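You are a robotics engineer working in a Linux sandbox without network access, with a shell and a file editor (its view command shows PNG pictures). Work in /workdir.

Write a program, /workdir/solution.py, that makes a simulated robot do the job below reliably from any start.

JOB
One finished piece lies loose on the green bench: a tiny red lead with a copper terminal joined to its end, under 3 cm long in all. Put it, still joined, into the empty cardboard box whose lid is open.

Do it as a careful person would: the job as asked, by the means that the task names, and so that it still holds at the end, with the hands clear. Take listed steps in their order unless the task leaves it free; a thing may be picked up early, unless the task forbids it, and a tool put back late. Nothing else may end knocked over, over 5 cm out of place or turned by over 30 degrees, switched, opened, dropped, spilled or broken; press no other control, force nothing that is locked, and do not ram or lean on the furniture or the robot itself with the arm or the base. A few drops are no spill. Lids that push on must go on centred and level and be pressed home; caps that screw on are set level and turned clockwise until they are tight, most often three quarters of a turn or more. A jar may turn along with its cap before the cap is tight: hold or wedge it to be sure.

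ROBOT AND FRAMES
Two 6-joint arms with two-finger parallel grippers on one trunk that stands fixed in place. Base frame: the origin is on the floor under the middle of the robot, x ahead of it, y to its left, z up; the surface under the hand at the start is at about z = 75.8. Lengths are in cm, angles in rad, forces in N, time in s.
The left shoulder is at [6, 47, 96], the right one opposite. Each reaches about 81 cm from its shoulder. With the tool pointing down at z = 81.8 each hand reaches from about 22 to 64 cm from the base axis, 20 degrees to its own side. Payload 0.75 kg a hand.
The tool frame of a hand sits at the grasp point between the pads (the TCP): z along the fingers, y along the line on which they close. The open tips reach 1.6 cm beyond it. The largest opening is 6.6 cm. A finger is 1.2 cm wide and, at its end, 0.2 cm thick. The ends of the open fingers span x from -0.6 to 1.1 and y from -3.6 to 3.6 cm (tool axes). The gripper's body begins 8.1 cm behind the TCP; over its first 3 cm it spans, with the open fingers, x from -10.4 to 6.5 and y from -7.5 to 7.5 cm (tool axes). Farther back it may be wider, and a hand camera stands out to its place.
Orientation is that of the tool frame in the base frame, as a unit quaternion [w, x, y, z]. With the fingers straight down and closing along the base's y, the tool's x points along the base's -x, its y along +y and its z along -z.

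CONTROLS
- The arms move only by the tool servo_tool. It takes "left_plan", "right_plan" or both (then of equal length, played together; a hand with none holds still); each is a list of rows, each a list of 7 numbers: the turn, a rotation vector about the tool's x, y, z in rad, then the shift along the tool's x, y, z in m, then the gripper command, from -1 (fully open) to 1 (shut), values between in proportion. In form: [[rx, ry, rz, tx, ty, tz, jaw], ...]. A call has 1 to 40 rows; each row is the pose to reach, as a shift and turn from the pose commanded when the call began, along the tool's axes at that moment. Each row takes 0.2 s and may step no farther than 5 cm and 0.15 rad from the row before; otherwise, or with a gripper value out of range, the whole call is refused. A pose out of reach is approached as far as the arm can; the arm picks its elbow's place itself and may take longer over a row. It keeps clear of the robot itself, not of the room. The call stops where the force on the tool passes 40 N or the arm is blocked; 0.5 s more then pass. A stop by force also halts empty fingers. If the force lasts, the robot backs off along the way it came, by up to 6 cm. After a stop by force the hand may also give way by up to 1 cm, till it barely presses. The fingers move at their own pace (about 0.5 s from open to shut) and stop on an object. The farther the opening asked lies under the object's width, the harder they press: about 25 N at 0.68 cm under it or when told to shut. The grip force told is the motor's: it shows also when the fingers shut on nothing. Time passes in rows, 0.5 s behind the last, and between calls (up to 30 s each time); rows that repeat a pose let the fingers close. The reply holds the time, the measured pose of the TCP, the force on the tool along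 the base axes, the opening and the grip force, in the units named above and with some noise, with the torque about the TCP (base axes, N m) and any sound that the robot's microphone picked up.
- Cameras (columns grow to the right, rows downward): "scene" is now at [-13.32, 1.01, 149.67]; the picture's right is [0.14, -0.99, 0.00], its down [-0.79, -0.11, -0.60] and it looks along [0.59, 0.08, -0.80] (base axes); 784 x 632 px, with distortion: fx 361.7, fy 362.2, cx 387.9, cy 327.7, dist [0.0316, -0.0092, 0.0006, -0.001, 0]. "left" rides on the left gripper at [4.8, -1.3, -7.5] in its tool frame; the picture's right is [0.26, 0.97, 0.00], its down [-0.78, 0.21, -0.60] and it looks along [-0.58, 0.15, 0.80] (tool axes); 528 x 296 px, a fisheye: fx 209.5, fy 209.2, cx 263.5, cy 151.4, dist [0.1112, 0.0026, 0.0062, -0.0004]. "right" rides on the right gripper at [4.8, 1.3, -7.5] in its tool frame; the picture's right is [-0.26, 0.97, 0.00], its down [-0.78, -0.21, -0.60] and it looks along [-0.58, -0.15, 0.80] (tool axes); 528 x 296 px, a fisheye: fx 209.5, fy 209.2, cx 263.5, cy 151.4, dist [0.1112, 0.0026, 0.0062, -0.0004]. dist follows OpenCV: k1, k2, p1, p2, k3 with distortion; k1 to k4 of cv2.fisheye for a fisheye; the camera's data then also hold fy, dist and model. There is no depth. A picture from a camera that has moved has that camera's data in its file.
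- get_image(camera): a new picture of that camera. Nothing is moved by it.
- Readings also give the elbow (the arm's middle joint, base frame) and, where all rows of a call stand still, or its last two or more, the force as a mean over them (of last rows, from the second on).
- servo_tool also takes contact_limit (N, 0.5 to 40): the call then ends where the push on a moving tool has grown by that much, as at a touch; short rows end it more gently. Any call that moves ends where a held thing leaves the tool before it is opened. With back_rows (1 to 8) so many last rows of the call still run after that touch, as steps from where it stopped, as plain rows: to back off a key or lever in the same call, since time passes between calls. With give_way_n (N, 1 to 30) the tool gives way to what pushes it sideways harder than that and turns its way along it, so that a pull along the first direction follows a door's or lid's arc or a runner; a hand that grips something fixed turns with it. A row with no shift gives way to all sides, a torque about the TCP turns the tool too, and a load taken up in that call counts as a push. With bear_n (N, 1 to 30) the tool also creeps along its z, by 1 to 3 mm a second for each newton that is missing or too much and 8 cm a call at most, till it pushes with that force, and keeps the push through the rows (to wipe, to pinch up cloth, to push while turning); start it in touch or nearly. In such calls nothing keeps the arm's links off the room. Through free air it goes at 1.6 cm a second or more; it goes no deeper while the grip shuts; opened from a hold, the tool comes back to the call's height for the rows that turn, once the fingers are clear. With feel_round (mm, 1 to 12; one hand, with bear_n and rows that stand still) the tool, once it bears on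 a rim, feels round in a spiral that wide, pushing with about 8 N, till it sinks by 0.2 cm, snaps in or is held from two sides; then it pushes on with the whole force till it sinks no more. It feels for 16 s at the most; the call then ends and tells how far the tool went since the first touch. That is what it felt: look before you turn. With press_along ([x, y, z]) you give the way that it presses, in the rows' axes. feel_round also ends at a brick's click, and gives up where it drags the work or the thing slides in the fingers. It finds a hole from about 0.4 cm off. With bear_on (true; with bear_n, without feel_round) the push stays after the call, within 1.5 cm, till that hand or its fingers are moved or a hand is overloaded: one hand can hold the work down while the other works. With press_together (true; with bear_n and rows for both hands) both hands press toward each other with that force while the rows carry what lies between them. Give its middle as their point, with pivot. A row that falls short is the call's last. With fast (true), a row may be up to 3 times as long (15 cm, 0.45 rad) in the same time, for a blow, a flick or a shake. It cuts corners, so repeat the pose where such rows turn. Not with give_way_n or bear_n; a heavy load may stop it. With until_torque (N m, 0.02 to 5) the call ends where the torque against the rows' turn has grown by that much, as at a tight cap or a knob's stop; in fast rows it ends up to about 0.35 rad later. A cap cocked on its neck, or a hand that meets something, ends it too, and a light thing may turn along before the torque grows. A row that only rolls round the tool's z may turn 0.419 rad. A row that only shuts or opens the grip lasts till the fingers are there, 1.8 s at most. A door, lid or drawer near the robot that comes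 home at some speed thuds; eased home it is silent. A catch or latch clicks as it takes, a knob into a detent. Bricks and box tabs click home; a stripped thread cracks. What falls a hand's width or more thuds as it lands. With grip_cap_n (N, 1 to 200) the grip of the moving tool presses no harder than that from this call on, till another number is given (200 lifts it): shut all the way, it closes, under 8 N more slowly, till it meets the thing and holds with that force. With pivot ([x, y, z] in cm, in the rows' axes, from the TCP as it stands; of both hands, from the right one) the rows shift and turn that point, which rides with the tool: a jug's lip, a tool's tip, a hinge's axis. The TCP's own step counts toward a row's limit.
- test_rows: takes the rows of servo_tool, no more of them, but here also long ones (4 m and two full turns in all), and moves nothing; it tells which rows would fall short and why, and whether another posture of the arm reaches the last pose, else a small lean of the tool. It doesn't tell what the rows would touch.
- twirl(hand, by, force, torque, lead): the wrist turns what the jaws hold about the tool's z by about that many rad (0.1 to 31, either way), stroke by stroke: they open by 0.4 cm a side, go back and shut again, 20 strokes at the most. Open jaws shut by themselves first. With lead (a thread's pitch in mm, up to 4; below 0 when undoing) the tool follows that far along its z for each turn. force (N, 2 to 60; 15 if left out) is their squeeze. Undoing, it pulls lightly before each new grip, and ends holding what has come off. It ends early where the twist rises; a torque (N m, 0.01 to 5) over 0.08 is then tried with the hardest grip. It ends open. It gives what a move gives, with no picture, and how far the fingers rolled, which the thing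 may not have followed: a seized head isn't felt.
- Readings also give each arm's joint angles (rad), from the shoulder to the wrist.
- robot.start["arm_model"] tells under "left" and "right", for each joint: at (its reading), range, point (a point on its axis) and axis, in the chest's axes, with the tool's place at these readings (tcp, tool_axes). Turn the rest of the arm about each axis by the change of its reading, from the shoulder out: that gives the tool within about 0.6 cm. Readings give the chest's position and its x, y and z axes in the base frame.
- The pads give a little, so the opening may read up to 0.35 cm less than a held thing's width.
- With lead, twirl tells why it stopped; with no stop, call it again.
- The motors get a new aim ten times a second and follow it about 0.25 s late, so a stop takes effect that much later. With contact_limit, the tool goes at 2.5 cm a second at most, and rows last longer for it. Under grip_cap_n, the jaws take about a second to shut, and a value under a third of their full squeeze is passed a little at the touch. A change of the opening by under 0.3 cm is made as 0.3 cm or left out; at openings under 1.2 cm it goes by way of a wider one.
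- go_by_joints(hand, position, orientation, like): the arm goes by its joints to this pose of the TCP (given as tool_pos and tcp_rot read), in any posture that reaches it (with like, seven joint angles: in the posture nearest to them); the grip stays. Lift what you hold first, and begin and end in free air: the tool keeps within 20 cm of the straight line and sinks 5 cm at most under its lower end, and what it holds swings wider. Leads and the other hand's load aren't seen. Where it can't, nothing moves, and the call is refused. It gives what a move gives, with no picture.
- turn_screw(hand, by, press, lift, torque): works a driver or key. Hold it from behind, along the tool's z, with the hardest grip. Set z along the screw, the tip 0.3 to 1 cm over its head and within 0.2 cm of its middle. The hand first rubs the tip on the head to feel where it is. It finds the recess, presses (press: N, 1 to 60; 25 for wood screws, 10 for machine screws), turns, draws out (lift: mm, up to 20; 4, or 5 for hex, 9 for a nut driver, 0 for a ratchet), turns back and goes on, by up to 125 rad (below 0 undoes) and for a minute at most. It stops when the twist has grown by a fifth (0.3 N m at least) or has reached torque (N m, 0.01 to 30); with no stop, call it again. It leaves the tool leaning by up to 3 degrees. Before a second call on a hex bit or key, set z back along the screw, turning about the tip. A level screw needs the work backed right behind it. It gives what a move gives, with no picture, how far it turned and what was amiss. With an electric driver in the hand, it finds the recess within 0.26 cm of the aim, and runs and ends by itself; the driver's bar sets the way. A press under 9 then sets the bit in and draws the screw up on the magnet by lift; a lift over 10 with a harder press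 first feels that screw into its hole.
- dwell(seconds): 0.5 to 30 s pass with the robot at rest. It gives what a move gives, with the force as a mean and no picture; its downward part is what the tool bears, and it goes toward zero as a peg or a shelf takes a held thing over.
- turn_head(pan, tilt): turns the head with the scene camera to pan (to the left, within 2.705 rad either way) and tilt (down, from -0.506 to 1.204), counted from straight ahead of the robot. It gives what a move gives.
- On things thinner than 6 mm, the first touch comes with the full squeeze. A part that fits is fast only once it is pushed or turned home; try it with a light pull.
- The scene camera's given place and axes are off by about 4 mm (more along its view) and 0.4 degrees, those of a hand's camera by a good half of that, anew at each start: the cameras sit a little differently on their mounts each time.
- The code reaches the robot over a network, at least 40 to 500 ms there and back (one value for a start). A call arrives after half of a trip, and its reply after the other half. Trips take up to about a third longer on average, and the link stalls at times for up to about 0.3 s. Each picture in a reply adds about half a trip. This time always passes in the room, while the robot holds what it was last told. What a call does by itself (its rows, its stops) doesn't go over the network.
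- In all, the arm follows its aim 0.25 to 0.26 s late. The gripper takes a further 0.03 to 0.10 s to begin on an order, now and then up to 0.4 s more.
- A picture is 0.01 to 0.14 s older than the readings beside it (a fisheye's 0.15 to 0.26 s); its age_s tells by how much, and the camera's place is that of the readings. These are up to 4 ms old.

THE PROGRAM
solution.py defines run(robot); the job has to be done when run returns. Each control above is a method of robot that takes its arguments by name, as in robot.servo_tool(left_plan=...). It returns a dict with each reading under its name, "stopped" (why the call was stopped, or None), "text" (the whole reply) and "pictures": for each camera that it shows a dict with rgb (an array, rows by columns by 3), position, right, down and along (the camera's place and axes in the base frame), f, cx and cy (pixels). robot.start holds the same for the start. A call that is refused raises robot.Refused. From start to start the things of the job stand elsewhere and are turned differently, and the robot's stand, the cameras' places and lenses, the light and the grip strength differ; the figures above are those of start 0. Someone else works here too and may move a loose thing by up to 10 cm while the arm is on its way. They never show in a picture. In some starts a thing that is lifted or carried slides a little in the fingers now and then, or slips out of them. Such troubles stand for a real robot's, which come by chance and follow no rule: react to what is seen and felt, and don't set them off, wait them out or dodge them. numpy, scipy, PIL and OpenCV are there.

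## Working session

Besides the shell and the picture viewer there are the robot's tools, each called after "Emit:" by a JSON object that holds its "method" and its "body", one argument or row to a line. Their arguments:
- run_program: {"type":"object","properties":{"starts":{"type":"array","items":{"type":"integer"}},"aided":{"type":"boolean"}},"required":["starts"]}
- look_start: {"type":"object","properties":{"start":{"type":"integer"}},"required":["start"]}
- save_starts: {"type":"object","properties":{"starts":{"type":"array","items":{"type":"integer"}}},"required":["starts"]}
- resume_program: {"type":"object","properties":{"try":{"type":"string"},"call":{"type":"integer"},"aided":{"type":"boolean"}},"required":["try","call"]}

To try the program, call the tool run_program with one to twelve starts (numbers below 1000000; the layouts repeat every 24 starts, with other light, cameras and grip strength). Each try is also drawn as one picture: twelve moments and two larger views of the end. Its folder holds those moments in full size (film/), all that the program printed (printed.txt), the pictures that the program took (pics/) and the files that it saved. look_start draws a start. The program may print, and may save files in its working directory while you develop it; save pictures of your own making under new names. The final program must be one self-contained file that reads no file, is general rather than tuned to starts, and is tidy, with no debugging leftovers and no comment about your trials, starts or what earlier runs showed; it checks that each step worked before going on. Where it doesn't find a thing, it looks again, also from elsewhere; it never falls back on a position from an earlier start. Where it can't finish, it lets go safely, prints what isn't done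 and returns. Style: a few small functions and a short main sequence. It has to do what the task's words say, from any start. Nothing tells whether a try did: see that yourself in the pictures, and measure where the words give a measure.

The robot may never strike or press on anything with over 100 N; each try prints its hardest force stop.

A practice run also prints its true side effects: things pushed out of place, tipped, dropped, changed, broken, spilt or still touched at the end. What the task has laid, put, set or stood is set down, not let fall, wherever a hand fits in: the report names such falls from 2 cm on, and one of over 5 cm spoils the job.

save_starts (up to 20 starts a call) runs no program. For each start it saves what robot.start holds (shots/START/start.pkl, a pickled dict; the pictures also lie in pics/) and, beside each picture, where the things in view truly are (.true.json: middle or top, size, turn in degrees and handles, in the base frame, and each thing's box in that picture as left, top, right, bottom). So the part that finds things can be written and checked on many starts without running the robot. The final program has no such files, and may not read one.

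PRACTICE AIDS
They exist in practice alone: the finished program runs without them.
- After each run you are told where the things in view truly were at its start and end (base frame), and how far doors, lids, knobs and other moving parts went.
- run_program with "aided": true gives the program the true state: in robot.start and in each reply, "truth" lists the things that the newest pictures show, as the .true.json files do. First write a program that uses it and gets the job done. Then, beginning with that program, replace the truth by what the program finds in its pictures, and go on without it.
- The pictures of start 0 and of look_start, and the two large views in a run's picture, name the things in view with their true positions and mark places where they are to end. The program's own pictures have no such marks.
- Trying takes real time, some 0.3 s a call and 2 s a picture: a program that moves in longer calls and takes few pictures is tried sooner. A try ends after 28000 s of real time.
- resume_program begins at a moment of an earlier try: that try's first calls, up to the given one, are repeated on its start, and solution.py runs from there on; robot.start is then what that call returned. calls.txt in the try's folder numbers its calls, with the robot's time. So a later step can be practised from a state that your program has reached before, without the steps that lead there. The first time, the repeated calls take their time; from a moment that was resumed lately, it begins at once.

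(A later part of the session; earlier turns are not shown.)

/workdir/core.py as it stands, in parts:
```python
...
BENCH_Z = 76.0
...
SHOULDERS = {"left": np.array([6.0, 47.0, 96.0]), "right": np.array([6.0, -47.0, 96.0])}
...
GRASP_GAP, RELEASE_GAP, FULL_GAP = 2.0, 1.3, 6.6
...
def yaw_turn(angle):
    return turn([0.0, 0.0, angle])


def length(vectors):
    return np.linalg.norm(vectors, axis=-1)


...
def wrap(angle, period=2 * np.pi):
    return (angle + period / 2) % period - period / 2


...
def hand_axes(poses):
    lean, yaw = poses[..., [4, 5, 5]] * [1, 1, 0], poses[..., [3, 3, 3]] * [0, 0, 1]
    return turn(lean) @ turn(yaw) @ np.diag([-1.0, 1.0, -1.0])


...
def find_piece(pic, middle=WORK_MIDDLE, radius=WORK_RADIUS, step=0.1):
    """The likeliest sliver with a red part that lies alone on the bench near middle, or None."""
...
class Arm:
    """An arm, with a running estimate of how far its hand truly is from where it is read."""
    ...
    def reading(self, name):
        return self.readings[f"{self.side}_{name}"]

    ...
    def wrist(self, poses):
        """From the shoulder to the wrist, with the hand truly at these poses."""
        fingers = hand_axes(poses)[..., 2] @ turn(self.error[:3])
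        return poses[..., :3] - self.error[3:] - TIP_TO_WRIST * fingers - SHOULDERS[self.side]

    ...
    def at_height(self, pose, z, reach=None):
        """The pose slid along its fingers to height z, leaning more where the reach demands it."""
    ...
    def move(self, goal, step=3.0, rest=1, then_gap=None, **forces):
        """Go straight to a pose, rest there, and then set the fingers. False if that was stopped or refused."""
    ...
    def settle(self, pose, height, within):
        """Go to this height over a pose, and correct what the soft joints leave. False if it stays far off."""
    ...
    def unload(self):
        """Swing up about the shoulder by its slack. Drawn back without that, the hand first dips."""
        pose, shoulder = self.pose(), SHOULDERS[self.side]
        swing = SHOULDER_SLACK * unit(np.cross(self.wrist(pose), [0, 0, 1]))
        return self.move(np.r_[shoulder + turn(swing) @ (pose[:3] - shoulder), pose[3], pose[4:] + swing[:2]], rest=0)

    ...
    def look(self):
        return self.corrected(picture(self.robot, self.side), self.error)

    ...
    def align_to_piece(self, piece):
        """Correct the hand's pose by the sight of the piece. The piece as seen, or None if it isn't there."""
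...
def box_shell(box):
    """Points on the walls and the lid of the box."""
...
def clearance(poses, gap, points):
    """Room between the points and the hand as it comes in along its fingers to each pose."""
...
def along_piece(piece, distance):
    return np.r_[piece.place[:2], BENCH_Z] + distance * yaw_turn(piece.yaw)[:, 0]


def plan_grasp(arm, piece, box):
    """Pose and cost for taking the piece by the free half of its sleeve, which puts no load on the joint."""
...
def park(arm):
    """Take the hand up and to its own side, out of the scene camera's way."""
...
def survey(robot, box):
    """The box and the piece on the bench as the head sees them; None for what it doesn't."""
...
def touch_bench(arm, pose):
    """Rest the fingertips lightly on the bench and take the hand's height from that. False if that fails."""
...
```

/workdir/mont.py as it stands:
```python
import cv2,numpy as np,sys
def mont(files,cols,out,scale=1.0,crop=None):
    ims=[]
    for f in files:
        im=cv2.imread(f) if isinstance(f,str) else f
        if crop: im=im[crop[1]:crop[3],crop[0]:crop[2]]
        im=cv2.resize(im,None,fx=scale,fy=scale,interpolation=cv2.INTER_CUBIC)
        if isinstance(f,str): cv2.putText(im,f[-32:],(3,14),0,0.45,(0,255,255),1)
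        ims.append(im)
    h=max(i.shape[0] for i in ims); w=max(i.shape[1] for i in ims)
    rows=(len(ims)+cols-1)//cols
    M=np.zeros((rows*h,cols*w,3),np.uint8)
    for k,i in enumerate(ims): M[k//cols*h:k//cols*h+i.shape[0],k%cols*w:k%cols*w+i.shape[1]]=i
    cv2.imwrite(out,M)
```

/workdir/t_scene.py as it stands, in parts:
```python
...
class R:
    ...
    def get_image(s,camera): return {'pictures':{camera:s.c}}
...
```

Emit:
{"method": "resume_program", "body": {
  "try": "011_start3",
  "call": 73,
  "aided": true
}}

```text
start 3: the program ran to its end; ended at 107 s after 2 calls; force stops 0; side effects: lead was pushed out of place; lead is still touched; picture: runs/012_start3/film.png
truly, at the start (base frame, cm): joined copper terminal middle [32.0, -5.0, 76.3], turned 0.0 degrees; packing box middle [42.0, 6.4, 79.2], turned -171.0 degrees; packing box lid middle [44.2, -7.7, 86.4], turned to 150.0 degrees (shut 0.0, open 150.0); joined red lead middle [33.1, -4.9, 76.2], turned 0.0 degrees; parts scoop middle [61.0, -15.0, 77.6], turned 0.0 degrees; power bank middle [30.5, 37.0, 77.1], turned -98.0 degrees; parts scale tare button middle [53.4, 5.5, 77.9], slid to -0.0 (shut 0.0, open 0.2); earphone cord middle [41.1, 36.2, 76.1]; earphone jack middle [51.6, 30.0, 76.3], turned -90.0 degrees; used blue glove middle [41.7, 47.0, 81.3]; parts scale middle [62.0, 11.0, 76.9], turned -90.0 degrees; teal scrap pail middle [41.4, 47.4, 81.3], turned -90.0 degrees; earphone middle [34.3, 46.2, 76.7], turned -85.0 degrees
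truly, at the end (base frame, cm): joined copper terminal middle [32.0, -3.8, 76.3], turned -132.0 degrees; packing box middle [42.0, 6.4, 79.2], turned -171.0 degrees; joined red lead middle [32.9, -4.3, 76.1], turned -92.0 degrees; packing box lid middle [44.2, -7.7, 86.4], turned to 150.0 degrees (shut 0.0, open 150.0); parts scale tare button middle [53.4, 5.5, 77.9], slid to -0.0 (shut 0.0, open 0.2); parts scoop middle [61.0, -15.0, 77.6], turned 0.0 degrees; parts scale middle [62.0, 11.0, 76.9], turned -90.0 degrees; power bank middle [30.5, 37.0, 77.1], turned -98.0 degrees; used blue glove middle [41.7, 47.0, 81.3]; teal scrap pail middle [41.4, 47.4, 81.3], turned -90.0 degrees; earphone middle [34.3, 46.2, 76.7], turned -85.0 degrees; tea bottle cap middle [48.3, 60.7, 93.3], turned -162.0 degrees; earphone cord middle [41.1, 36.2, 76.1]; earphone jack middle [51.6, 30.0, 76.3], turned -90.0 degrees; phone middle [35.6, 59.8, 76.4], turned -102.0 degrees; tea bottle middle [48.3, 60.7, 85.0], turned -162.0 degrees
truly, parts that move: packing box lid turns from 0 (shut) to 150 (open) degrees: 150 at the start, 150 to 150 on the way, 150 at the end; parts scale tare button slides from 0 (shut) to 2 (open) mm: -0 at the start, -0 to -0 on the way, -0 at the end
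taken
time: 106.7
left_tool_pos: [22.71, 39.88, 108.43]
left_tcp_rot: [0.025, 0.0, 0.999, -0.037]
left_force: [2.0, -2.3, 0.6]
left_mean force: [3.9, -1.77, 0.54]
left_moment: [-0.03, -0.07, 0.01]
left_finger_gap: 2.0
left_grasp_force: 0.1
left_joint angles: [0.344, -0.632, 0.0, 2.049, 0.052, 1.655, 0.351]
left_elbow: [-6.21, 51.39, 123.7]
right_tool_pos: [34.02, -4.36, 77.75]
right_tcp_rot: [0.098, -0.12, 0.988, -0.011]
right_force: [-3.6, -4.2, 8.5]
right_mean force: [-6.49, -8.91, 8.53]
right_moment: [-0.27, 0.3, -0.08]
right_finger_gap: 0.24
right_grasp_force: 17.3
right_joint angles: [1.056, 0.724, 0.0, 1.456, -0.222, 0.873, 0.948]
right_elbow: [18.0, -25.78, 114.5]
right joints allow a turn about the tool's z of: [2.094, -4.014]
chest position: [-0.01, -0.0, 95.99]
chest axes: [[1.0, 0.0, 0.0001], [0.0, 1.0, 0.0], [-0.0001, 0.0, 1.0]]
head pan, tilt: [-0.002, 0.948]
[('joined copper terminal', [32.0, -3.8, 76.3]), ('joined red lead', [32.9, -4.3, 76.1])]
```

```bash
cd /workdir && ls runs/012_start3/pics | tail -4; python3 -c "
from mont import mont
import glob
f=sorted(glob.glob('runs/012_start3/pics/*right.png'))
mont(f[-2:],2,'v/a.png',6,(200,60,330,170))
"; python3 - <<'EOF'
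import json,glob
for f in sorted(glob.glob('/workdir/runs/012_start3/pics/*.json'))[-2:]: print(f, open(f).read()[:500])
EOF
```

```text
090_right.json
090_right.png
092_right.json
092_right.png
/workdir/runs/012_start3/pics/090_right.json {"position": [27.65, -4.35, 84.19], "right": [0.0141, 0.9999, -0.0011], "down": [0.6764, -0.0087, 0.7365], "along": [0.7364, -0.011, -0.6765], "f": 209.5, "cx": 263.5, "cy": 151.4, "fy": 209.2, "dist": [0.1112, 0.0026, 0.0062, -0.0004], "model": "fisheye", "age_s": 0.16}
/workdir/runs/012_start3/pics/092_right.json {"position": [27.75, -4.19, 84.14], "right": [0.0141, 0.9999, 0.0047], "down": [0.6709, -0.0129, 0.7415], "along": [0.7414, -0.0072, -0.671], "f": 209.5, "cx": 263.5, "cy": 151.4, "fy": 209.2, "dist": [0.1112, 0.0026, 0.0062, -0.0004], "model": "fisheye", "age_s": 0.178}
```

View /workdir/v/a.png

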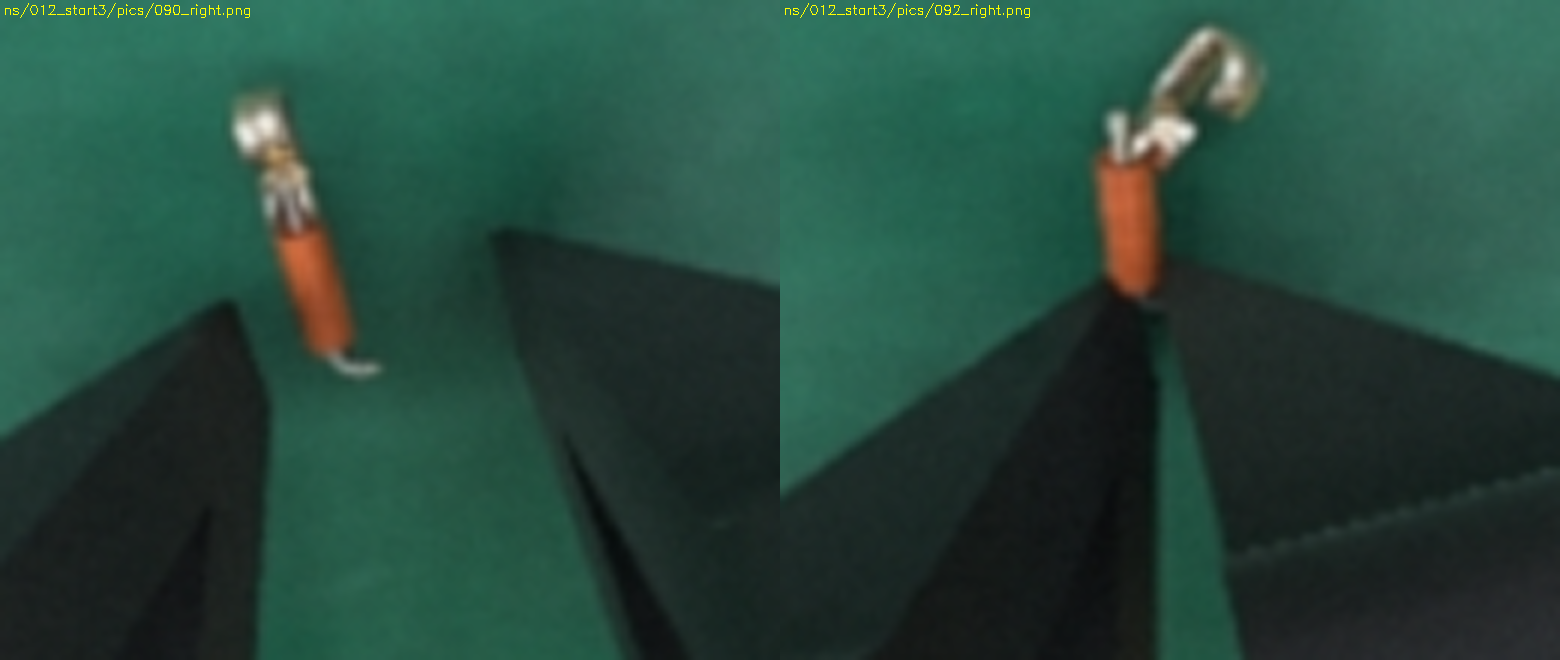

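```bash
cd /workdir && cat > solution.py <<'EOF'
def run(robot):
    for g in (1.2, 0.85, 0.5, 0.18):
        r = robot.servo_tool(right_plan=[[0]*6 + [1 - 2 * g / 6.6]] * 3)
        print(g, r['right_finger_gap'], r['right_grasp_force'], r['right_tool_pos'], r['right_force'], r['stopped'], r['time'], [l for l in r['text'].split('\n') if 'heard' in l])
        r = robot.get_image(camera='right')
        print([(x['centre'], x['yaw'], x['tilt']) for x in r['truth'] if 'joined' in x['name']])
    r = robot.servo_tool(right_plan=[[0, 0, 0, 0, 0, -0.01 * k, 1 - 2 * g / 6.6] for k in range(1, 7)])
    print(g, r['right_finger_gap'], r['right_grasp_force'], r['right_tool_pos'], r['right_force'], r['stopped'], r['time'], [l for l in r['text'].split('\n') if 'heard' in l])
    r = robot.get_image(camera='right')
    print([(x['centre'], x['yaw'], x['tilt']) for x in r['truth'] if 'joined' in x['name']])
    r = robot.servo_tool(right_plan=[[0]*6 + [1]] * 3, grip_cap_n=10)
    print(r['right_finger_gap'], r['right_grasp_force'], r['right_tool_pos'], r['right_force'], r['stopped'], r['time'], [l for l in r['text'].split('\n') if 'heard' in l])
    r = robot.get_image(camera='right')
    print([(x['centre'], x['yaw'], x['tilt']) for x in r['truth'] if 'joined' in x['name']])
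EOF
```

```text
(no output)
```

Emit:
{"method": "resume_program", "body": {
  "try": "011_start3",
  "call": 73,
  "aided": true
}}

```text
start 3: the program ran to its end; ended at 113 s after 12 calls; force stops 0; side effects: lead is still touched; picture: runs/013_start3/film.png
truly, at the start (base frame, cm): joined copper terminal middle [32.0, -5.0, 76.3], turned 0.0 degrees; packing box middle [42.0, 6.4, 79.2], turned -171.0 degrees; packing box lid middle [44.2, -7.7, 86.4], turned to 150.0 degrees (shut 0.0, open 150.0); joined red lead middle [33.1, -4.9, 76.2], turned 0.0 degrees; parts scoop middle [61.0, -15.0, 77.6], turned 0.0 degrees; power bank middle [30.5, 37.0, 77.1], turned -98.0 degrees; parts scale tare button middle [53.4, 5.5, 77.9], slid to -0.0 (shut 0.0, open 0.2); earphone cord middle [41.1, 36.2, 76.1]; earphone jack middle [51.6, 30.0, 76.3], turned -90.0 degrees; used blue glove middle [41.7, 47.0, 81.3]; parts scale middle [62.0, 11.0, 76.9], turned -90.0 degrees; teal scrap pail middle [41.4, 47.4, 81.3], turned -90.0 degrees; earphone middle [34.3, 46.2, 76.7], turned -85.0 degrees
truly, at the end (base frame, cm): joined copper terminal middle [30.7, -4.7, 80.3], turned -30.0 degrees; packing box middle [42.0, 6.4, 79.2], turned -171.0 degrees; joined red lead middle [31.8, -4.7, 80.2], turned -31.0 degrees; packing box lid middle [44.2, -7.7, 86.4], turned to 150.0 degrees (shut 0.0, open 150.0); parts scale tare button middle [53.4, 5.5, 77.9], slid to -0.0 (shut 0.0, open 0.2); parts scoop middle [61.0, -15.0, 77.6], turned 0.0 degrees; power bank middle [30.5, 37.0, 77.1], turned -98.0 degrees; parts scale middle [62.0, 11.0, 76.9], turned -90.0 degrees; used blue glove middle [41.7, 47.0, 81.3]; teal scrap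 pail middle [41.4, 47.4, 81.3], turned -90.0 degrees; earphone middle [34.3, 46.2, 76.7], turned -85.0 degrees; tea bottle cap middle [48.3, 60.7, 93.3], turned -162.0 degrees; earphone cord middle [41.1, 36.2, 76.1]; earphone jack middle [51.6, 30.0, 76.3], turned -90.0 degrees; phone middle [35.6, 59.8, 76.4], turned -102.0 degrees; tea bottle middle [48.3, 60.7, 85.0], turned -162.0 degrees
truly, parts that move: packing box lid turns from 0 (shut) to 150 (open) degrees: 150 at the start, 150 to 150 on the way, 150 at the end; parts scale tare button slides from 0 (shut) to 2 (open) mm: -0 at the start, -0 to -0 on the way, -0 at the end
1.2 1.24 0.0 [34.01, -4.44, 77.72] [-6.7, -11.1, 4.4] None 103.7 []
[([32.1, -5.0, 76.3], 5.0, 87), ([33.2, -4.9, 76.2], 5.0, 87)]
0.85 0.88 0.1 [34.01, -4.42, 77.72] [-5.9, -9.7, 4.0] None 105.3 []
[([32.1, -5.0, 76.3], -74.0, 90), ([33.2, -4.7, 76.2], -75.0, 90)]
0.5 0.56 0.2 [34.11, -4.43, 77.73] [-0.7, 0.6, 5.4] None 107.4 []
[([32.0, -4.3, 76.3], -6.0, 87), ([33.1, -4.3, 76.2], -6.0, 87)]
0.18 0.28 16.4 [34.08, -4.48, 77.73] [-5.4, -9.4, 3.7] None 109.2 []
[([32.0, -4.4, 76.3], 17.0, 88), ([33.0, -4.4, 76.2], 18.0, 88)]
0.18 0.28 16.2 [32.89, -4.75, 81.71] [9.1, 13.4, -5.9] None 111.4 []
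[([30.7, -4.7, 80.3], -29.0, 89), ([31.8, -4.7, 80.2], -30.0, 89)]
0.28 16.0 [32.86, -4.77, 81.74] [8.1, 11.7, -6.7] None 113.0 []
[([30.7, -4.7, 80.3], -30.0, 89), ([31.8, -4.7, 80.2], -31.0, 89)]
```

```bash
cd /workdir && python3 -c "
from mont import mont
import glob
f=sorted(glob.glob('runs/013_start3/pics/*right.png'))
mont(f[-6:],3,'v/a.png',4.5,(200,60,330,160))
"
```

```text
(no output)
```

View /workdir/v/a.png

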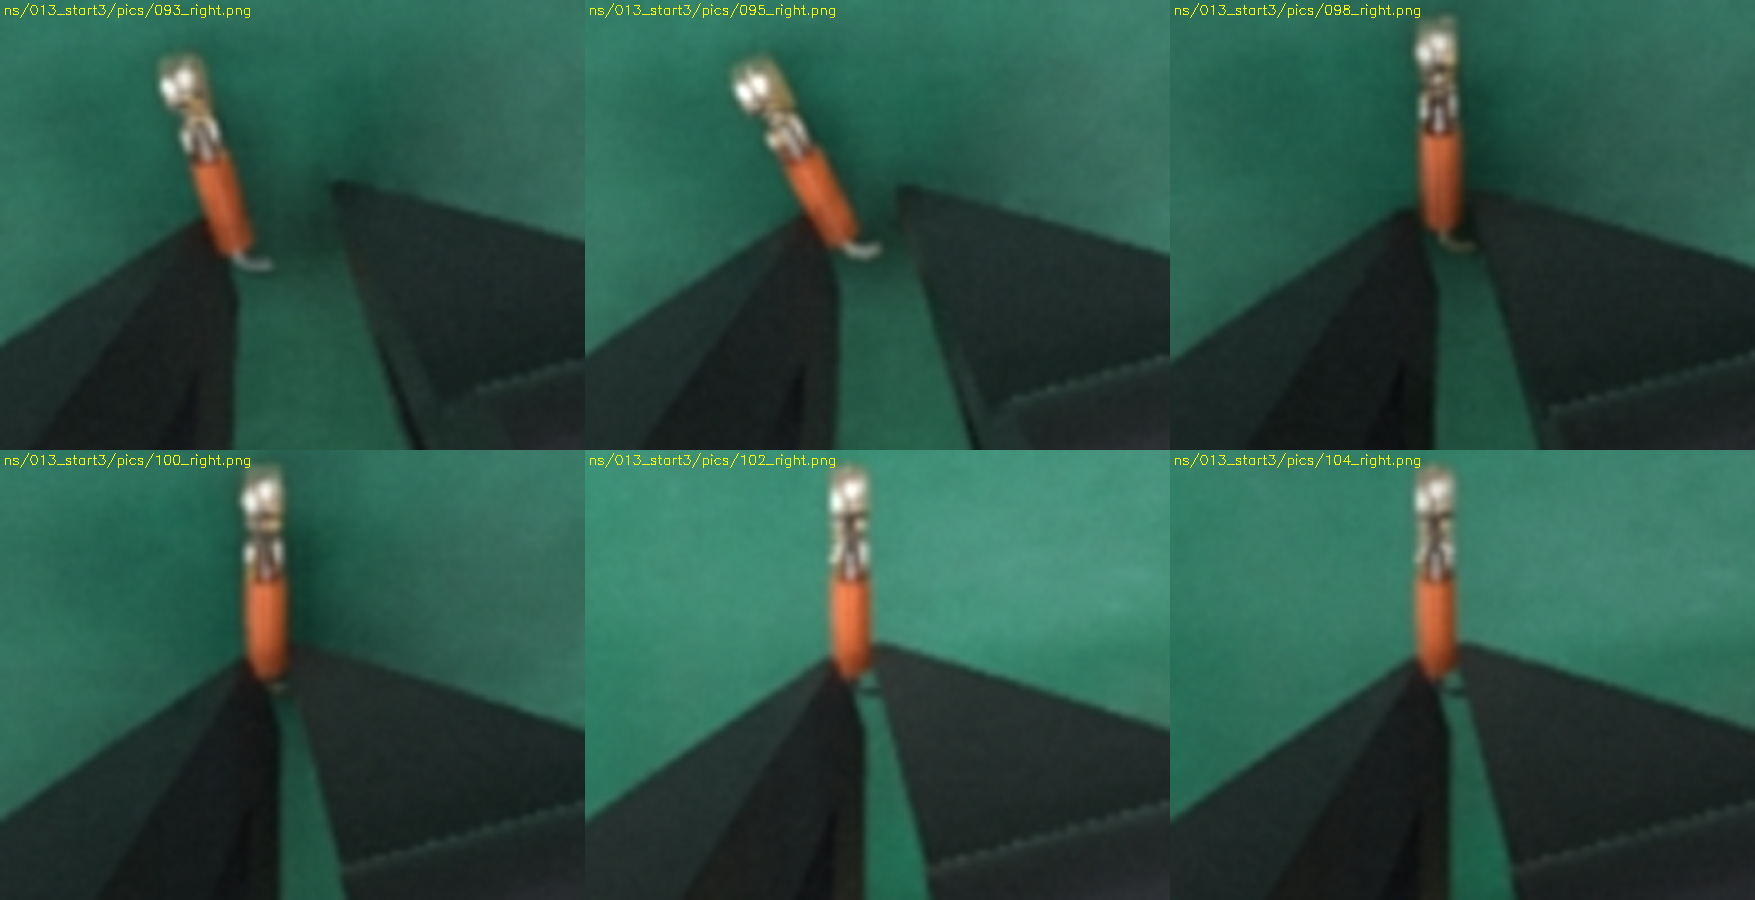

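```bash
cd /workdir && cat > solution.py <<'EOF'
def run(robot):
    j = lambda g: 1 - 2 * g / 6.6
    robot.servo_tool(right_plan=[[0, 0, 0, 0, 0, -0.01 * k, j(2)] for k in range(1, 7)], grip_cap_n=200)
    for g in (0.6, 0.45, 0.38, 0.34, 0.32, 0.28, 0.22, 0.15, 0.08):
        robot.servo_tool(right_plan=[[0]*6 + [j(1.5)]] * 2)
        r = robot.servo_tool(right_plan=[[0]*6 + [j(g)]] * 3)
        print(g, r['right_finger_gap'], r['right_grasp_force'], r['time'])
EOF
```

```text
(no output)
```

Emit:
{"method": "resume_program", "body": {
  "try": "011_start3",
  "call": 73
}}

```text
start 3: the program ran to its end; ended at 129 s after 19 calls; force stops 0; side effects: none; picture: runs/014_start3/film.png
truly, at the start (base frame, cm): joined copper terminal middle [32.0, -5.0, 76.3], turned 0.0 degrees; packing box middle [42.0, 6.4, 79.2], turned -171.0 degrees; packing box lid middle [44.2, -7.7, 86.4], turned to 150.0 degrees (shut 0.0, open 150.0); joined red lead middle [33.1, -4.9, 76.2], turned 0.0 degrees; parts scoop middle [61.0, -15.0, 77.6], turned 0.0 degrees; power bank middle [30.5, 37.0, 77.1], turned -98.0 degrees; parts scale tare button middle [53.4, 5.5, 77.9], slid to -0.0 (shut 0.0, open 0.2); earphone cord middle [41.1, 36.2, 76.1]; earphone jack middle [51.6, 30.0, 76.3], turned -90.0 degrees; used blue glove middle [41.7, 47.0, 81.3]; parts scale middle [62.0, 11.0, 76.9], turned -90.0 degrees; teal scrap pail middle [41.4, 47.4, 81.3], turned -90.0 degrees; earphone middle [34.3, 46.2, 76.7], turned -85.0 degrees
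truly, at the end (base frame, cm): joined copper terminal middle [32.1, -5.0, 76.3], turned 5.0 degrees; packing box middle [42.0, 6.4, 79.2], turned -171.0 degrees; joined red lead middle [33.2, -4.9, 76.2], turned 5.0 degrees; packing box lid middle [44.2, -7.7, 86.4], turned to 150.0 degrees (shut 0.0, open 150.0); parts scale tare button middle [53.4, 5.5, 77.9], slid to -0.0 (shut 0.0, open 0.2); parts scoop middle [61.0, -15.0, 77.6], turned 0.0 degrees; power bank middle [30.5, 37.0, 77.1], turned -98.0 degrees; parts scale middle [62.0, 11.0, 76.9], turned -90.0 degrees; used blue glove middle [41.7, 47.0, 81.3]; teal scrap pail middle [41.4, 47.4, 81.3], turned -90.0 degrees; earphone middle [34.3, 46.2, 76.7], turned -85.0 degrees; tea bottle cap middle [48.3, 60.7, 93.3], turned -162.0 degrees; earphone cord middle [41.1, 36.2, 76.1]; earphone jack middle [51.6, 30.0, 76.3], turned -90.0 degrees; phone middle [35.6, 59.8, 76.4], turned -102.0 degrees; tea bottle middle [48.3, 60.7, 85.0], turned -162.0 degrees
truly, parts that move: packing box lid turns from 0 (shut) to 150 (open) degrees: 150 at the start, 150 to 150 on the way, 150 at the end; parts scale tare button slides from 0 (shut) to 2 (open) mm: -0 at the start, -0 to -0 on the way, -0 at the end
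0.6 0.68 0.1 106.9
0.45 0.36 0.1 109.7
0.38 0.32 0.1 112.5
0.34 0.28 0.1 115.3
0.32 0.32 0.1 118.2
0.28 0.28 0.1 121.0
0.22 0.16 0.2 123.8
0.15 0.12 0.1 126.6
0.08 0.0 24.0 129.2
```

```bash
cd /workdir && cat > solution.py <<'EOF'
def run(robot):
    j = lambda g: 1 - 2 * g / 6.6
    robot.servo_tool(right_plan=[[0, 0, 0, -0.0015, -0.002, 0, j(2)]] * 3, grip_cap_n=200)
    for g in (0.3, 0.25, 0.2, 0.15, 0.25, 0.2, 0.15):
        r = robot.servo_tool(right_plan=[[0]*6 + [j(g)]] * 3)
        print(g, r['right_finger_gap'], r['right_grasp_force'], r['time'], r['right_tool_pos'], r['right_force'], r['stopped'], [l for l in r['text'].split('\n') if 'heard' in l])
        r = robot.get_image(camera='right')
        print('   ', r['right_finger_gap'], r['right_grasp_force'], [(x['centre'], x['yaw'], x['tilt']) for x in r['truth'] if 'joined' in x['name']])
        robot.servo_tool(right_plan=[[0]*6 + [j(1.5)]] * 2)
EOF
```

```text
(no output)
```

Emit:
{"method": "resume_program", "body": {
  "try": "011_start3",
  "call": 73,
  "aided": true
}}

```text
start 3: the program crashed; ended at 105 s after 3 calls; force stops 0; side effects: lead is still touched; picture: runs/015_start3/film.png
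truly, at the start (base frame, cm): joined copper terminal middle [32.0, -5.0, 76.3], turned 0.0 degrees; packing box middle [42.0, 6.4, 79.2], turned -171.0 degrees; packing box lid middle [44.2, -7.7, 86.4], turned to 150.0 degrees (shut 0.0, open 150.0); joined red lead middle [33.1, -4.9, 76.2], turned 0.0 degrees; parts scoop middle [61.0, -15.0, 77.6], turned 0.0 degrees; power bank middle [30.5, 37.0, 77.1], turned -98.0 degrees; parts scale tare button middle [53.4, 5.5, 77.9], slid to -0.0 (shut 0.0, open 0.2); earphone cord middle [41.1, 36.2, 76.1]; earphone jack middle [51.6, 30.0, 76.3], turned -90.0 degrees; used blue glove middle [41.7, 47.0, 81.3]; parts scale middle [62.0, 11.0, 76.9], turned -90.0 degrees; teal scrap pail middle [41.4, 47.4, 81.3], turned -90.0 degrees; earphone middle [34.3, 46.2, 76.7], turned -85.0 degrees
truly, at the end (base frame, cm): joined copper terminal middle [32.1, -4.3, 76.3], turned 180.0 degrees; packing box middle [42.0, 6.4, 79.2], turned -171.0 degrees; joined red lead middle [33.1, -4.4, 76.2], turned 179.0 degrees; packing box lid middle [44.2, -7.7, 86.4], turned to 150.0 degrees (shut 0.0, open 150.0); parts scale tare button middle [53.4, 5.5, 77.9], slid to -0.0 (shut 0.0, open 0.2); parts scoop middle [61.0, -15.0, 77.6], turned 0.0 degrees; parts scale middle [62.0, 11.0, 76.9], turned -90.0 degrees; power bank middle [30.5, 37.0, 77.1], turned -98.0 degrees; used blue glove middle [41.7, 47.0, 81.3]; teal scrap pail middle [41.4, 47.4, 81.3], turned -90.0 degrees; earphone middle [34.3, 46.2, 76.7], turned -85.0 degrees; tea bottle cap middle [48.3, 60.7, 93.3], turned -162.0 degrees; earphone cord middle [41.1, 36.2, 76.1]; earphone jack middle [51.6, 30.0, 76.3], turned -90.0 degrees; phone middle [35.6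, 59.8, 76.4], turned -102.0 degrees; tea bottle middle [48.3, 60.7, 85.0], turned -162.0 degrees
truly, parts that move: packing box lid turns from 0 (shut) to 150 (open) degrees: 150 at the start, 150 to 150 on the way, 150 at the end; parts scale tare button slides from 0 (shut) to 2 (open) mm: -0 at the start, -0 to -0 on the way, -0 at the end
0.3 0.36 3.2 105.0 [34.2, -4.49, 77.75] [1.9, 3.8, 4.2] None []
Traceback (most recent call last):
  File "solution.py", line 8, in run
    print('   ', r['right_finger_gap'], r['right_grasp_force'], [(x['centre'], x['yaw'], x['tilt']) for x in r['truth'] if 'joined' in x['name']])
                 ~^^^^^^^^^^^^^^^^^^^^
KeyError: 'right_finger_gap'
```

```bash
cd /workdir && python3 -c "
from mont import mont
import glob
f=sorted(glob.glob('runs/015_start3/pics/*right.png'))
mont(f[-7:],4,'v/a.png',3.6,(200,60,330,160))
"
```

```text
(no output)
```

View /workdir/v/a.png

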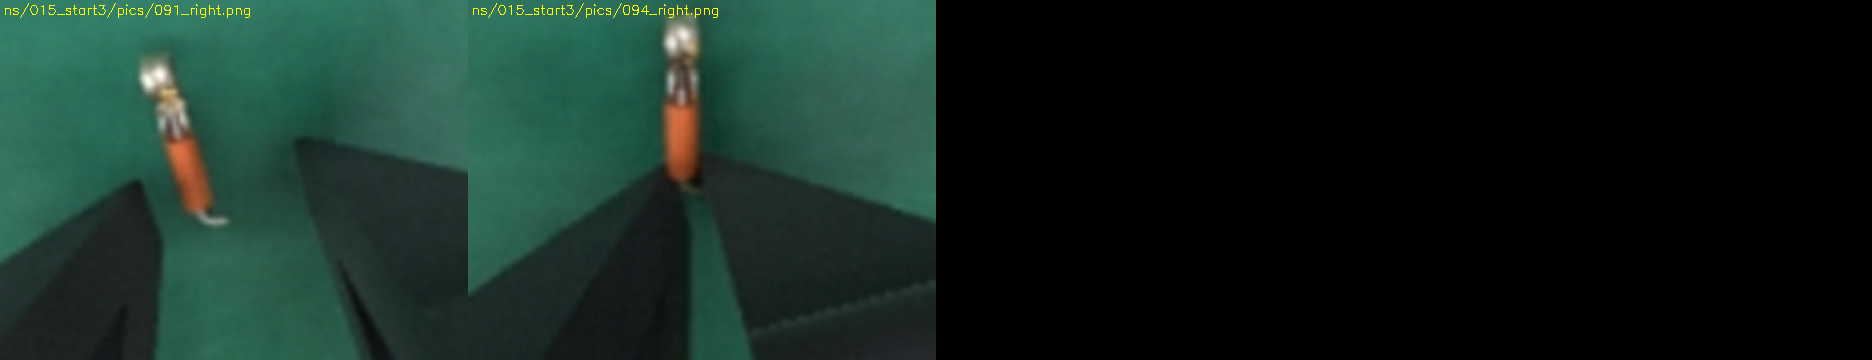

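```bash
cd /workdir && sed -i "s/print('   ', r\['right_finger_gap'\], r\['right_grasp_force'\], /print('   ', /; s/-0.0015, -0.002, 0/0.005, -0.002, 0/" solution.py && cat solution.py
```

```text
def run(robot):
    j = lambda g: 1 - 2 * g / 6.6
    robot.servo_tool(right_plan=[[0, 0, 0, 0.005, -0.002, 0, j(2)]] * 3, grip_cap_n=200)
    for g in (0.3, 0.25, 0.2, 0.15, 0.25, 0.2, 0.15):
        r = robot.servo_tool(right_plan=[[0]*6 + [j(g)]] * 3)
        print(g, r['right_finger_gap'], r['right_grasp_force'], r['time'], r['right_tool_pos'], r['right_force'], r['stopped'], [l for l in r['text'].split('\n') if 'heard' in l])
        r = robot.get_image(camera='right')
        print('   ', [(x['centre'], x['yaw'], x['tilt']) for x in r['truth'] if 'joined' in x['name']])
        robot.servo_tool(right_plan=[[0]*6 + [j(1.5)]] * 2)
```

Emit:
{"method": "resume_program", "body": {
  "try": "011_start3",
  "call": 73,
  "aided": true
}}

```text
start 3: the program ran to its end; ended at 124 s after 22 calls; force stops 1, the hardest at 72 N; side effects: lead was pushed out of place; lead came off; lead was dropped, not set down; picture: runs/016_start3/film.png
truly, at the start (base frame, cm): joined copper terminal middle [32.0, -5.0, 76.3], turned 0.0 degrees; packing box middle [42.0, 6.4, 79.2], turned -171.0 degrees; packing box lid middle [44.2, -7.7, 86.4], turned to 150.0 degrees (shut 0.0, open 150.0); joined red lead middle [33.1, -4.9, 76.2], turned 0.0 degrees; parts scoop middle [61.0, -15.0, 77.6], turned 0.0 degrees; power bank middle [30.5, 37.0, 77.1], turned -98.0 degrees; parts scale tare button middle [53.4, 5.5, 77.9], slid to -0.0 (shut 0.0, open 0.2); earphone cord middle [41.1, 36.2, 76.1]; earphone jack middle [51.6, 30.0, 76.3], turned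 -90.0 degrees; used blue glove middle [41.7, 47.0, 81.3]; parts scale middle [62.0, 11.0, 76.9], turned -90.0 degrees; teal scrap pail middle [41.4, 47.4, 81.3], turned -90.0 degrees; earphone middle [34.3, 46.2, 76.7], turned -85.0 degrees
truly, at the end (base frame, cm): joined copper terminal middle [28.1, 1.2, 76.1], turned -47.0 degrees; packing box middle [42.0, 6.4, 79.2], turned -171.0 degrees; packing box lid middle [44.2, -7.7, 86.4], turned to 150.0 degrees (shut 0.0, open 150.0); parts scale tare button middle [53.4, 5.5, 77.9], slid to -0.0 (shut 0.0, open 0.2); parts scoop middle [61.0, -15.0, 77.6], turned 0.0 degrees; parts scale middle [62.0, 11.0, 76.9], turned -90.0 degrees; power bank middle [30.5, 37.0, 77.1], turned -98.0 degrees; used blue glove middle [41.7, 47.0, 81.3]; teal scrap pail middle [41.4, 47.4, 81.3], turned -90.0 degrees; earphone middle [34.3, 46.2, 76.7], turned -85.0 degrees; tea bottle cap middle [48.3, 60.7, 93.3], turned -162.0 degrees; earphone cord middle [41.1, 36.2, 76.1]; earphone jack middle [51.6, 30.0, 76.3], turned -90.0 degrees; phone middle [35.6, 59.8, 76.4], turned -102.0 degrees; tea bottle middle [48.3, 60.7, 85.0], turned -162.0 degrees
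truly, parts that move: packing box lid turns from 0 (shut) to 150 (open) degrees: 150 at the start, 150 to 150 on the way, 150 at the end; parts scale tare button slides from 0 (shut) to 2 (open) mm: -0 at the start, -0 to -0 on the way, -0 at the end
0.3 0.52 0.0 104.5 [33.97, -4.63, 77.78] [2.2, 1.9, 0.7] stopped in row 1 (right hand): the force on the tool passed its limit at 72 N (the readings are from after the stop); the commanded pose is now the measured one ['heard: pop, thud']
    [([28.1, 1.2, 76.1], -47.0, 90)]
0.25 0.24 0.1 107.4 [33.9, -4.58, 77.81] [-3.5, -6.2, 0.0] None []
    [([28.1, 1.2, 76.1], -47.0, 90)]
0.2 0.24 0.1 110.5 [33.89, -4.55, 77.83] [0.3, -0.3, 0.8] None []
    [([28.1, 1.2, 76.1], -47.0, 90)]
0.15 0.08 0.1 113.4 [33.93, -4.49, 77.82] [4.5, 8.5, 0.3] None []
    [([28.1, 1.2, 76.1], -47.0, 90)]
0.25 0.2 0.1 116.3 [33.88, -4.52, 77.79] [-2.1, -4.0, -0.7] None []
    [([28.1, 1.2, 76.1], -47.0, 90)]
0.2 0.2 0.1 119.4 [33.91, -4.59, 77.83] [-3.6, -7.2, -1.1] None []
    [([28.1, 1.2, 76.1], -47.0, 90)]
0.15 0.2 0.1 122.5 [33.94, -4.56, 77.85] [-1.9, -3.4, 0.7] None []
    [([28.1, 1.2, 76.1], -47.0, 90)]
```

```bash
cd /workdir && python3 -c "
from mont import mont
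import glob
f=sorted(glob.glob('runs/016_start3/pics/*right.png'))
mont(f[-7:],4,'v/a.png',3.6,(200,60,330,160))
"
```

```text
(no output)
```

View /workdir/v/a.png

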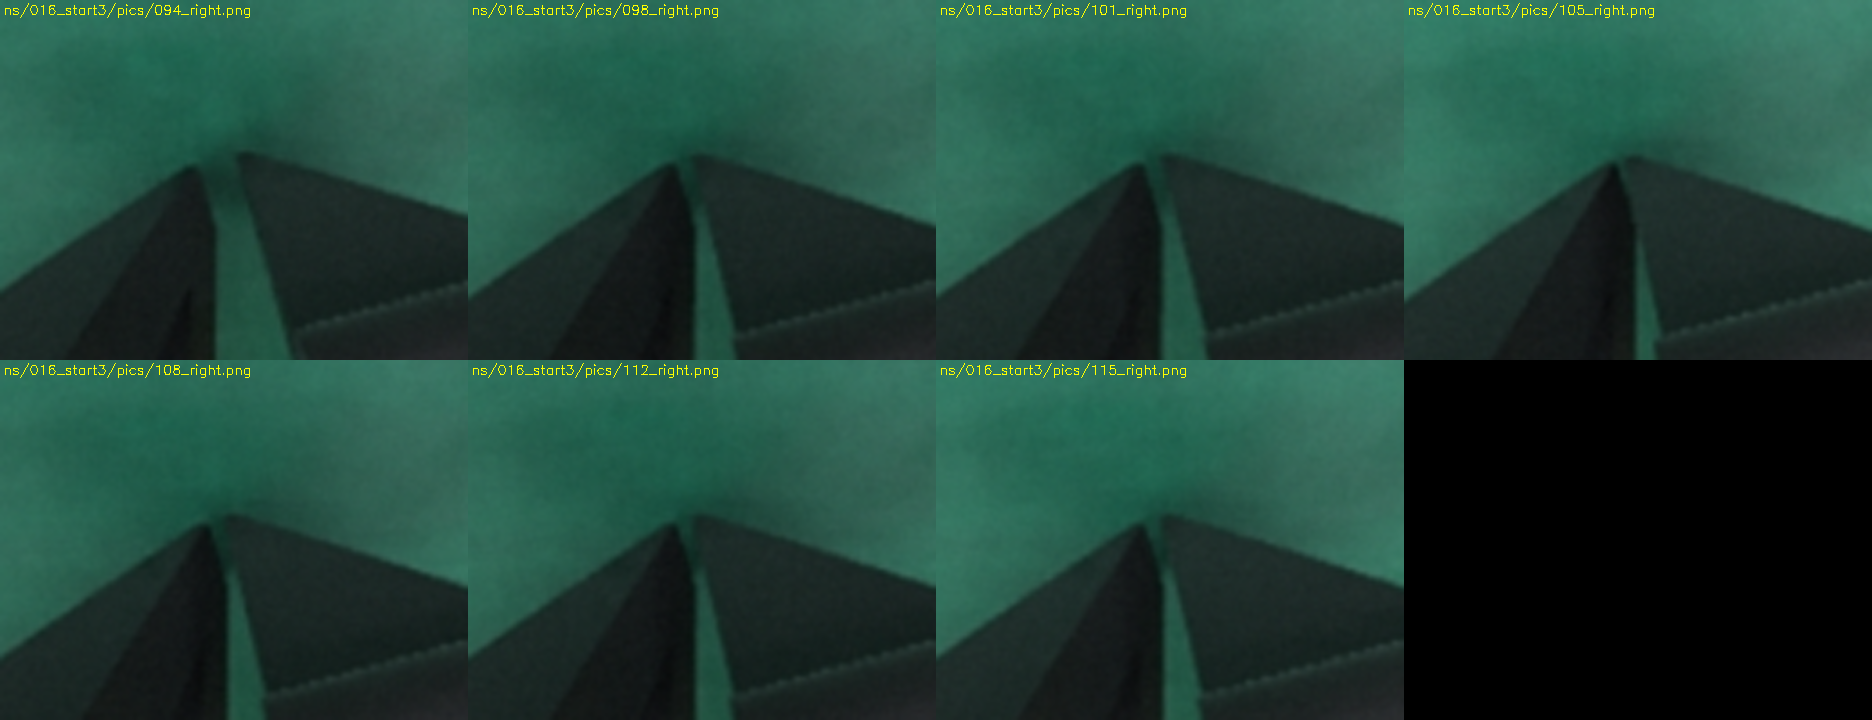

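```bash
cd /workdir && cat > exp3_tail.py <<'EOF'

# ================================================================ grip experiment
import pickle, re
np.set_printoptions(suppress=True, precision=2, linewidth=200)
class _Proxy:
    def __init__(s, r): s.r = r; s.start = r.start; s.Refused = r.Refused; s.sounds = []; s.truth = {}
    def __getattr__(s, n):
        def call(**k):
            r = getattr(s.r, n)(**k)
            for x in r.get('truth') or []:
                s.truth[x['name'].split()[-1]] = x
            s.sounds += [l.replace('heard: ', '') for l in r['text'].split('\n') if 'heard' in l]
            if r.get('stopped'): s.sounds.append('STOP ' + r['stopped'][30:80])
            return r
        return call
    def take(s):
        x, s.sounds = s.sounds, []
        return ','.join(x) or '-'

def run(robot):
    robot = _Proxy(robot)
    arms = [Arm(robot, side) for side in SHOULDERS]
    seed = int(abs(robot.start['left_tool_pos'][0] * 1000 + robot.start['right_tool_pos'][1] * 100))
    rng = np.random.default_rng(seed + SEED)
    log = []; plan = PLAN(rng); k = 0
    try:
      for attempt in range(4):
        for arm in arms: park(arm)
        box, piece = survey(robot, None)
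        if not piece: print('lost'); return
        arm = min(arms, key=lambda a: plan_grasp(a, piece, box)[1] + rng.uniform(0, 1))
        arm.gap = GRASP_GAP
        for height in (17, 11.0, 7.5, 3.5):
            grasp, _ = plan_grasp(arm, piece, box)
            piece = arm.settle(grasp, height, 1.0) and arm.align_to_piece(piece)
            if not piece: break
        while piece and k < len(plan):
            d, steps, lat, skew, dip = plan[k]
            arm.gap = GRASP_GAP
            piece = find_piece(arm.look(), piece.place, 5, 0.04)
            if not piece: break
            grasp, _ = plan_grasp(arm, piece, box)
            dirn = yaw_turn(piece.yaw)
            trial = grasp.copy(); trial[3] += skew; trial[4:] += (dip - hand_axes(grasp)[:, 2] @ -dirn[:, 0]) * dirn[:2, 1]
            if length(arm.wrist(trial)) < 58 and clearance(trial[None], 2, box_shell(box))[0] > 1.8: grasp = trial
            grasp[:3] = along_piece(piece, d) + lat * dirn[:, 1]
            arm.settle(grasp, 2.5, 0.3)
            piece = find_piece(arm.look(), piece.place, 5, 0.04) or piece
            grasp[:3] = along_piece(piece, d) + lat * dirn[:, 1]
            arm.settle(grasp, 1.0, 0.2); touch_bench(arm, arm.pose())
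            p0 = arm.look(); seen = find_piece(p0, piece.place, 5, 0.04) or piece
            pose = arm.pose(); ax = hand_axes(pose)
            off = (pose[:3] - seen.place) @ yaw_turn(seen.yaw)
            s0 = robot.take()
            arm.gap = steps[-1]
            arm.readings = robot.servo_tool(**{arm.side + '_plan': [[0] * 6 + [1 - 2 * g / 6.6] for g in steps]})
            s1 = robot.take(); g, f = arm.reading('finger_gap'), arm.reading('grasp_force'); dz = arm.pose()[2] - pose[2]
            p1 = arm.look()
            pose = arm.pose(); arm.unload(); arm.move(arm.at_height(pose, BENCH_Z + 3), step=1.5)
            p2 = arm.look(); z = robot.truth['lead']['centre'][2]; f2 = arm.reading('grasp_force')
            s2 = robot.take()
            for _ in range(2):
                if arm.pose()[2] > BENCH_Z + 0.8: arm.move(arm.at_height(pose, BENCH_Z + 0.5), step=1.0)
            arm.gap = GRASP_GAP; arm.move(arm.pose(), rest=2)
            s3 = robot.take()
            arm.unload(); arm.move(arm.at_height(pose, BENCH_Z + 3.5), step=1.5)
            p3 = arm.look()
            dist = np.linalg.norm(np.subtract(robot.truth['terminal']['centre'], robot.truth['lead']['centre']))
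            line = '%d %s at %.2f/%.2f skew %.0f dip %.0f side %.0f to %.2f gap %.2f F %.0f/%.0f dz %.2f z %.1f |%s|%s|%s|%s' % (k, arm.side[0], off[0], off[1], np.degrees(wrap(pose[3] - seen.yaw)), -np.degrees(ax[:, 2] @ yaw_turn(seen.yaw)[:, 0]), np.degrees(ax[2, 1]), steps[-1], g, f, f2, dz, z, s0, s1, s2, s3)
            print(line); k += 1
            log.append((line, d, off, 0, 0, (s0, s1, s2, s3), [p0, p1, p2, p3], arm.side))
            if abs(dist - 1.1) > 0.3 and z < 78: print('sep', dist)
        if k == len(plan): return
    finally:
        pickle.dump(log, open('log.pkl', 'wb'))
EOF
cat > plan1.py <<'EOF'

SEED = 0
def PLAN(rng):
    return [(rng.uniform(0.2, 1.1), (1.3, 0.9, 0.55, rng.choice([0.15, 0.2])), rng.uniform(-0.3, 0.3), rng.uniform(-0.15, 0.15), rng.choice([0, 0, 0.1, 0.2, 0.3, -0.1])) for i in range(12)]
EOF
cat core.py exp3_tail.py plan1.py > solution.py; python3 -c "import solution"
```

```text
(no output)
```

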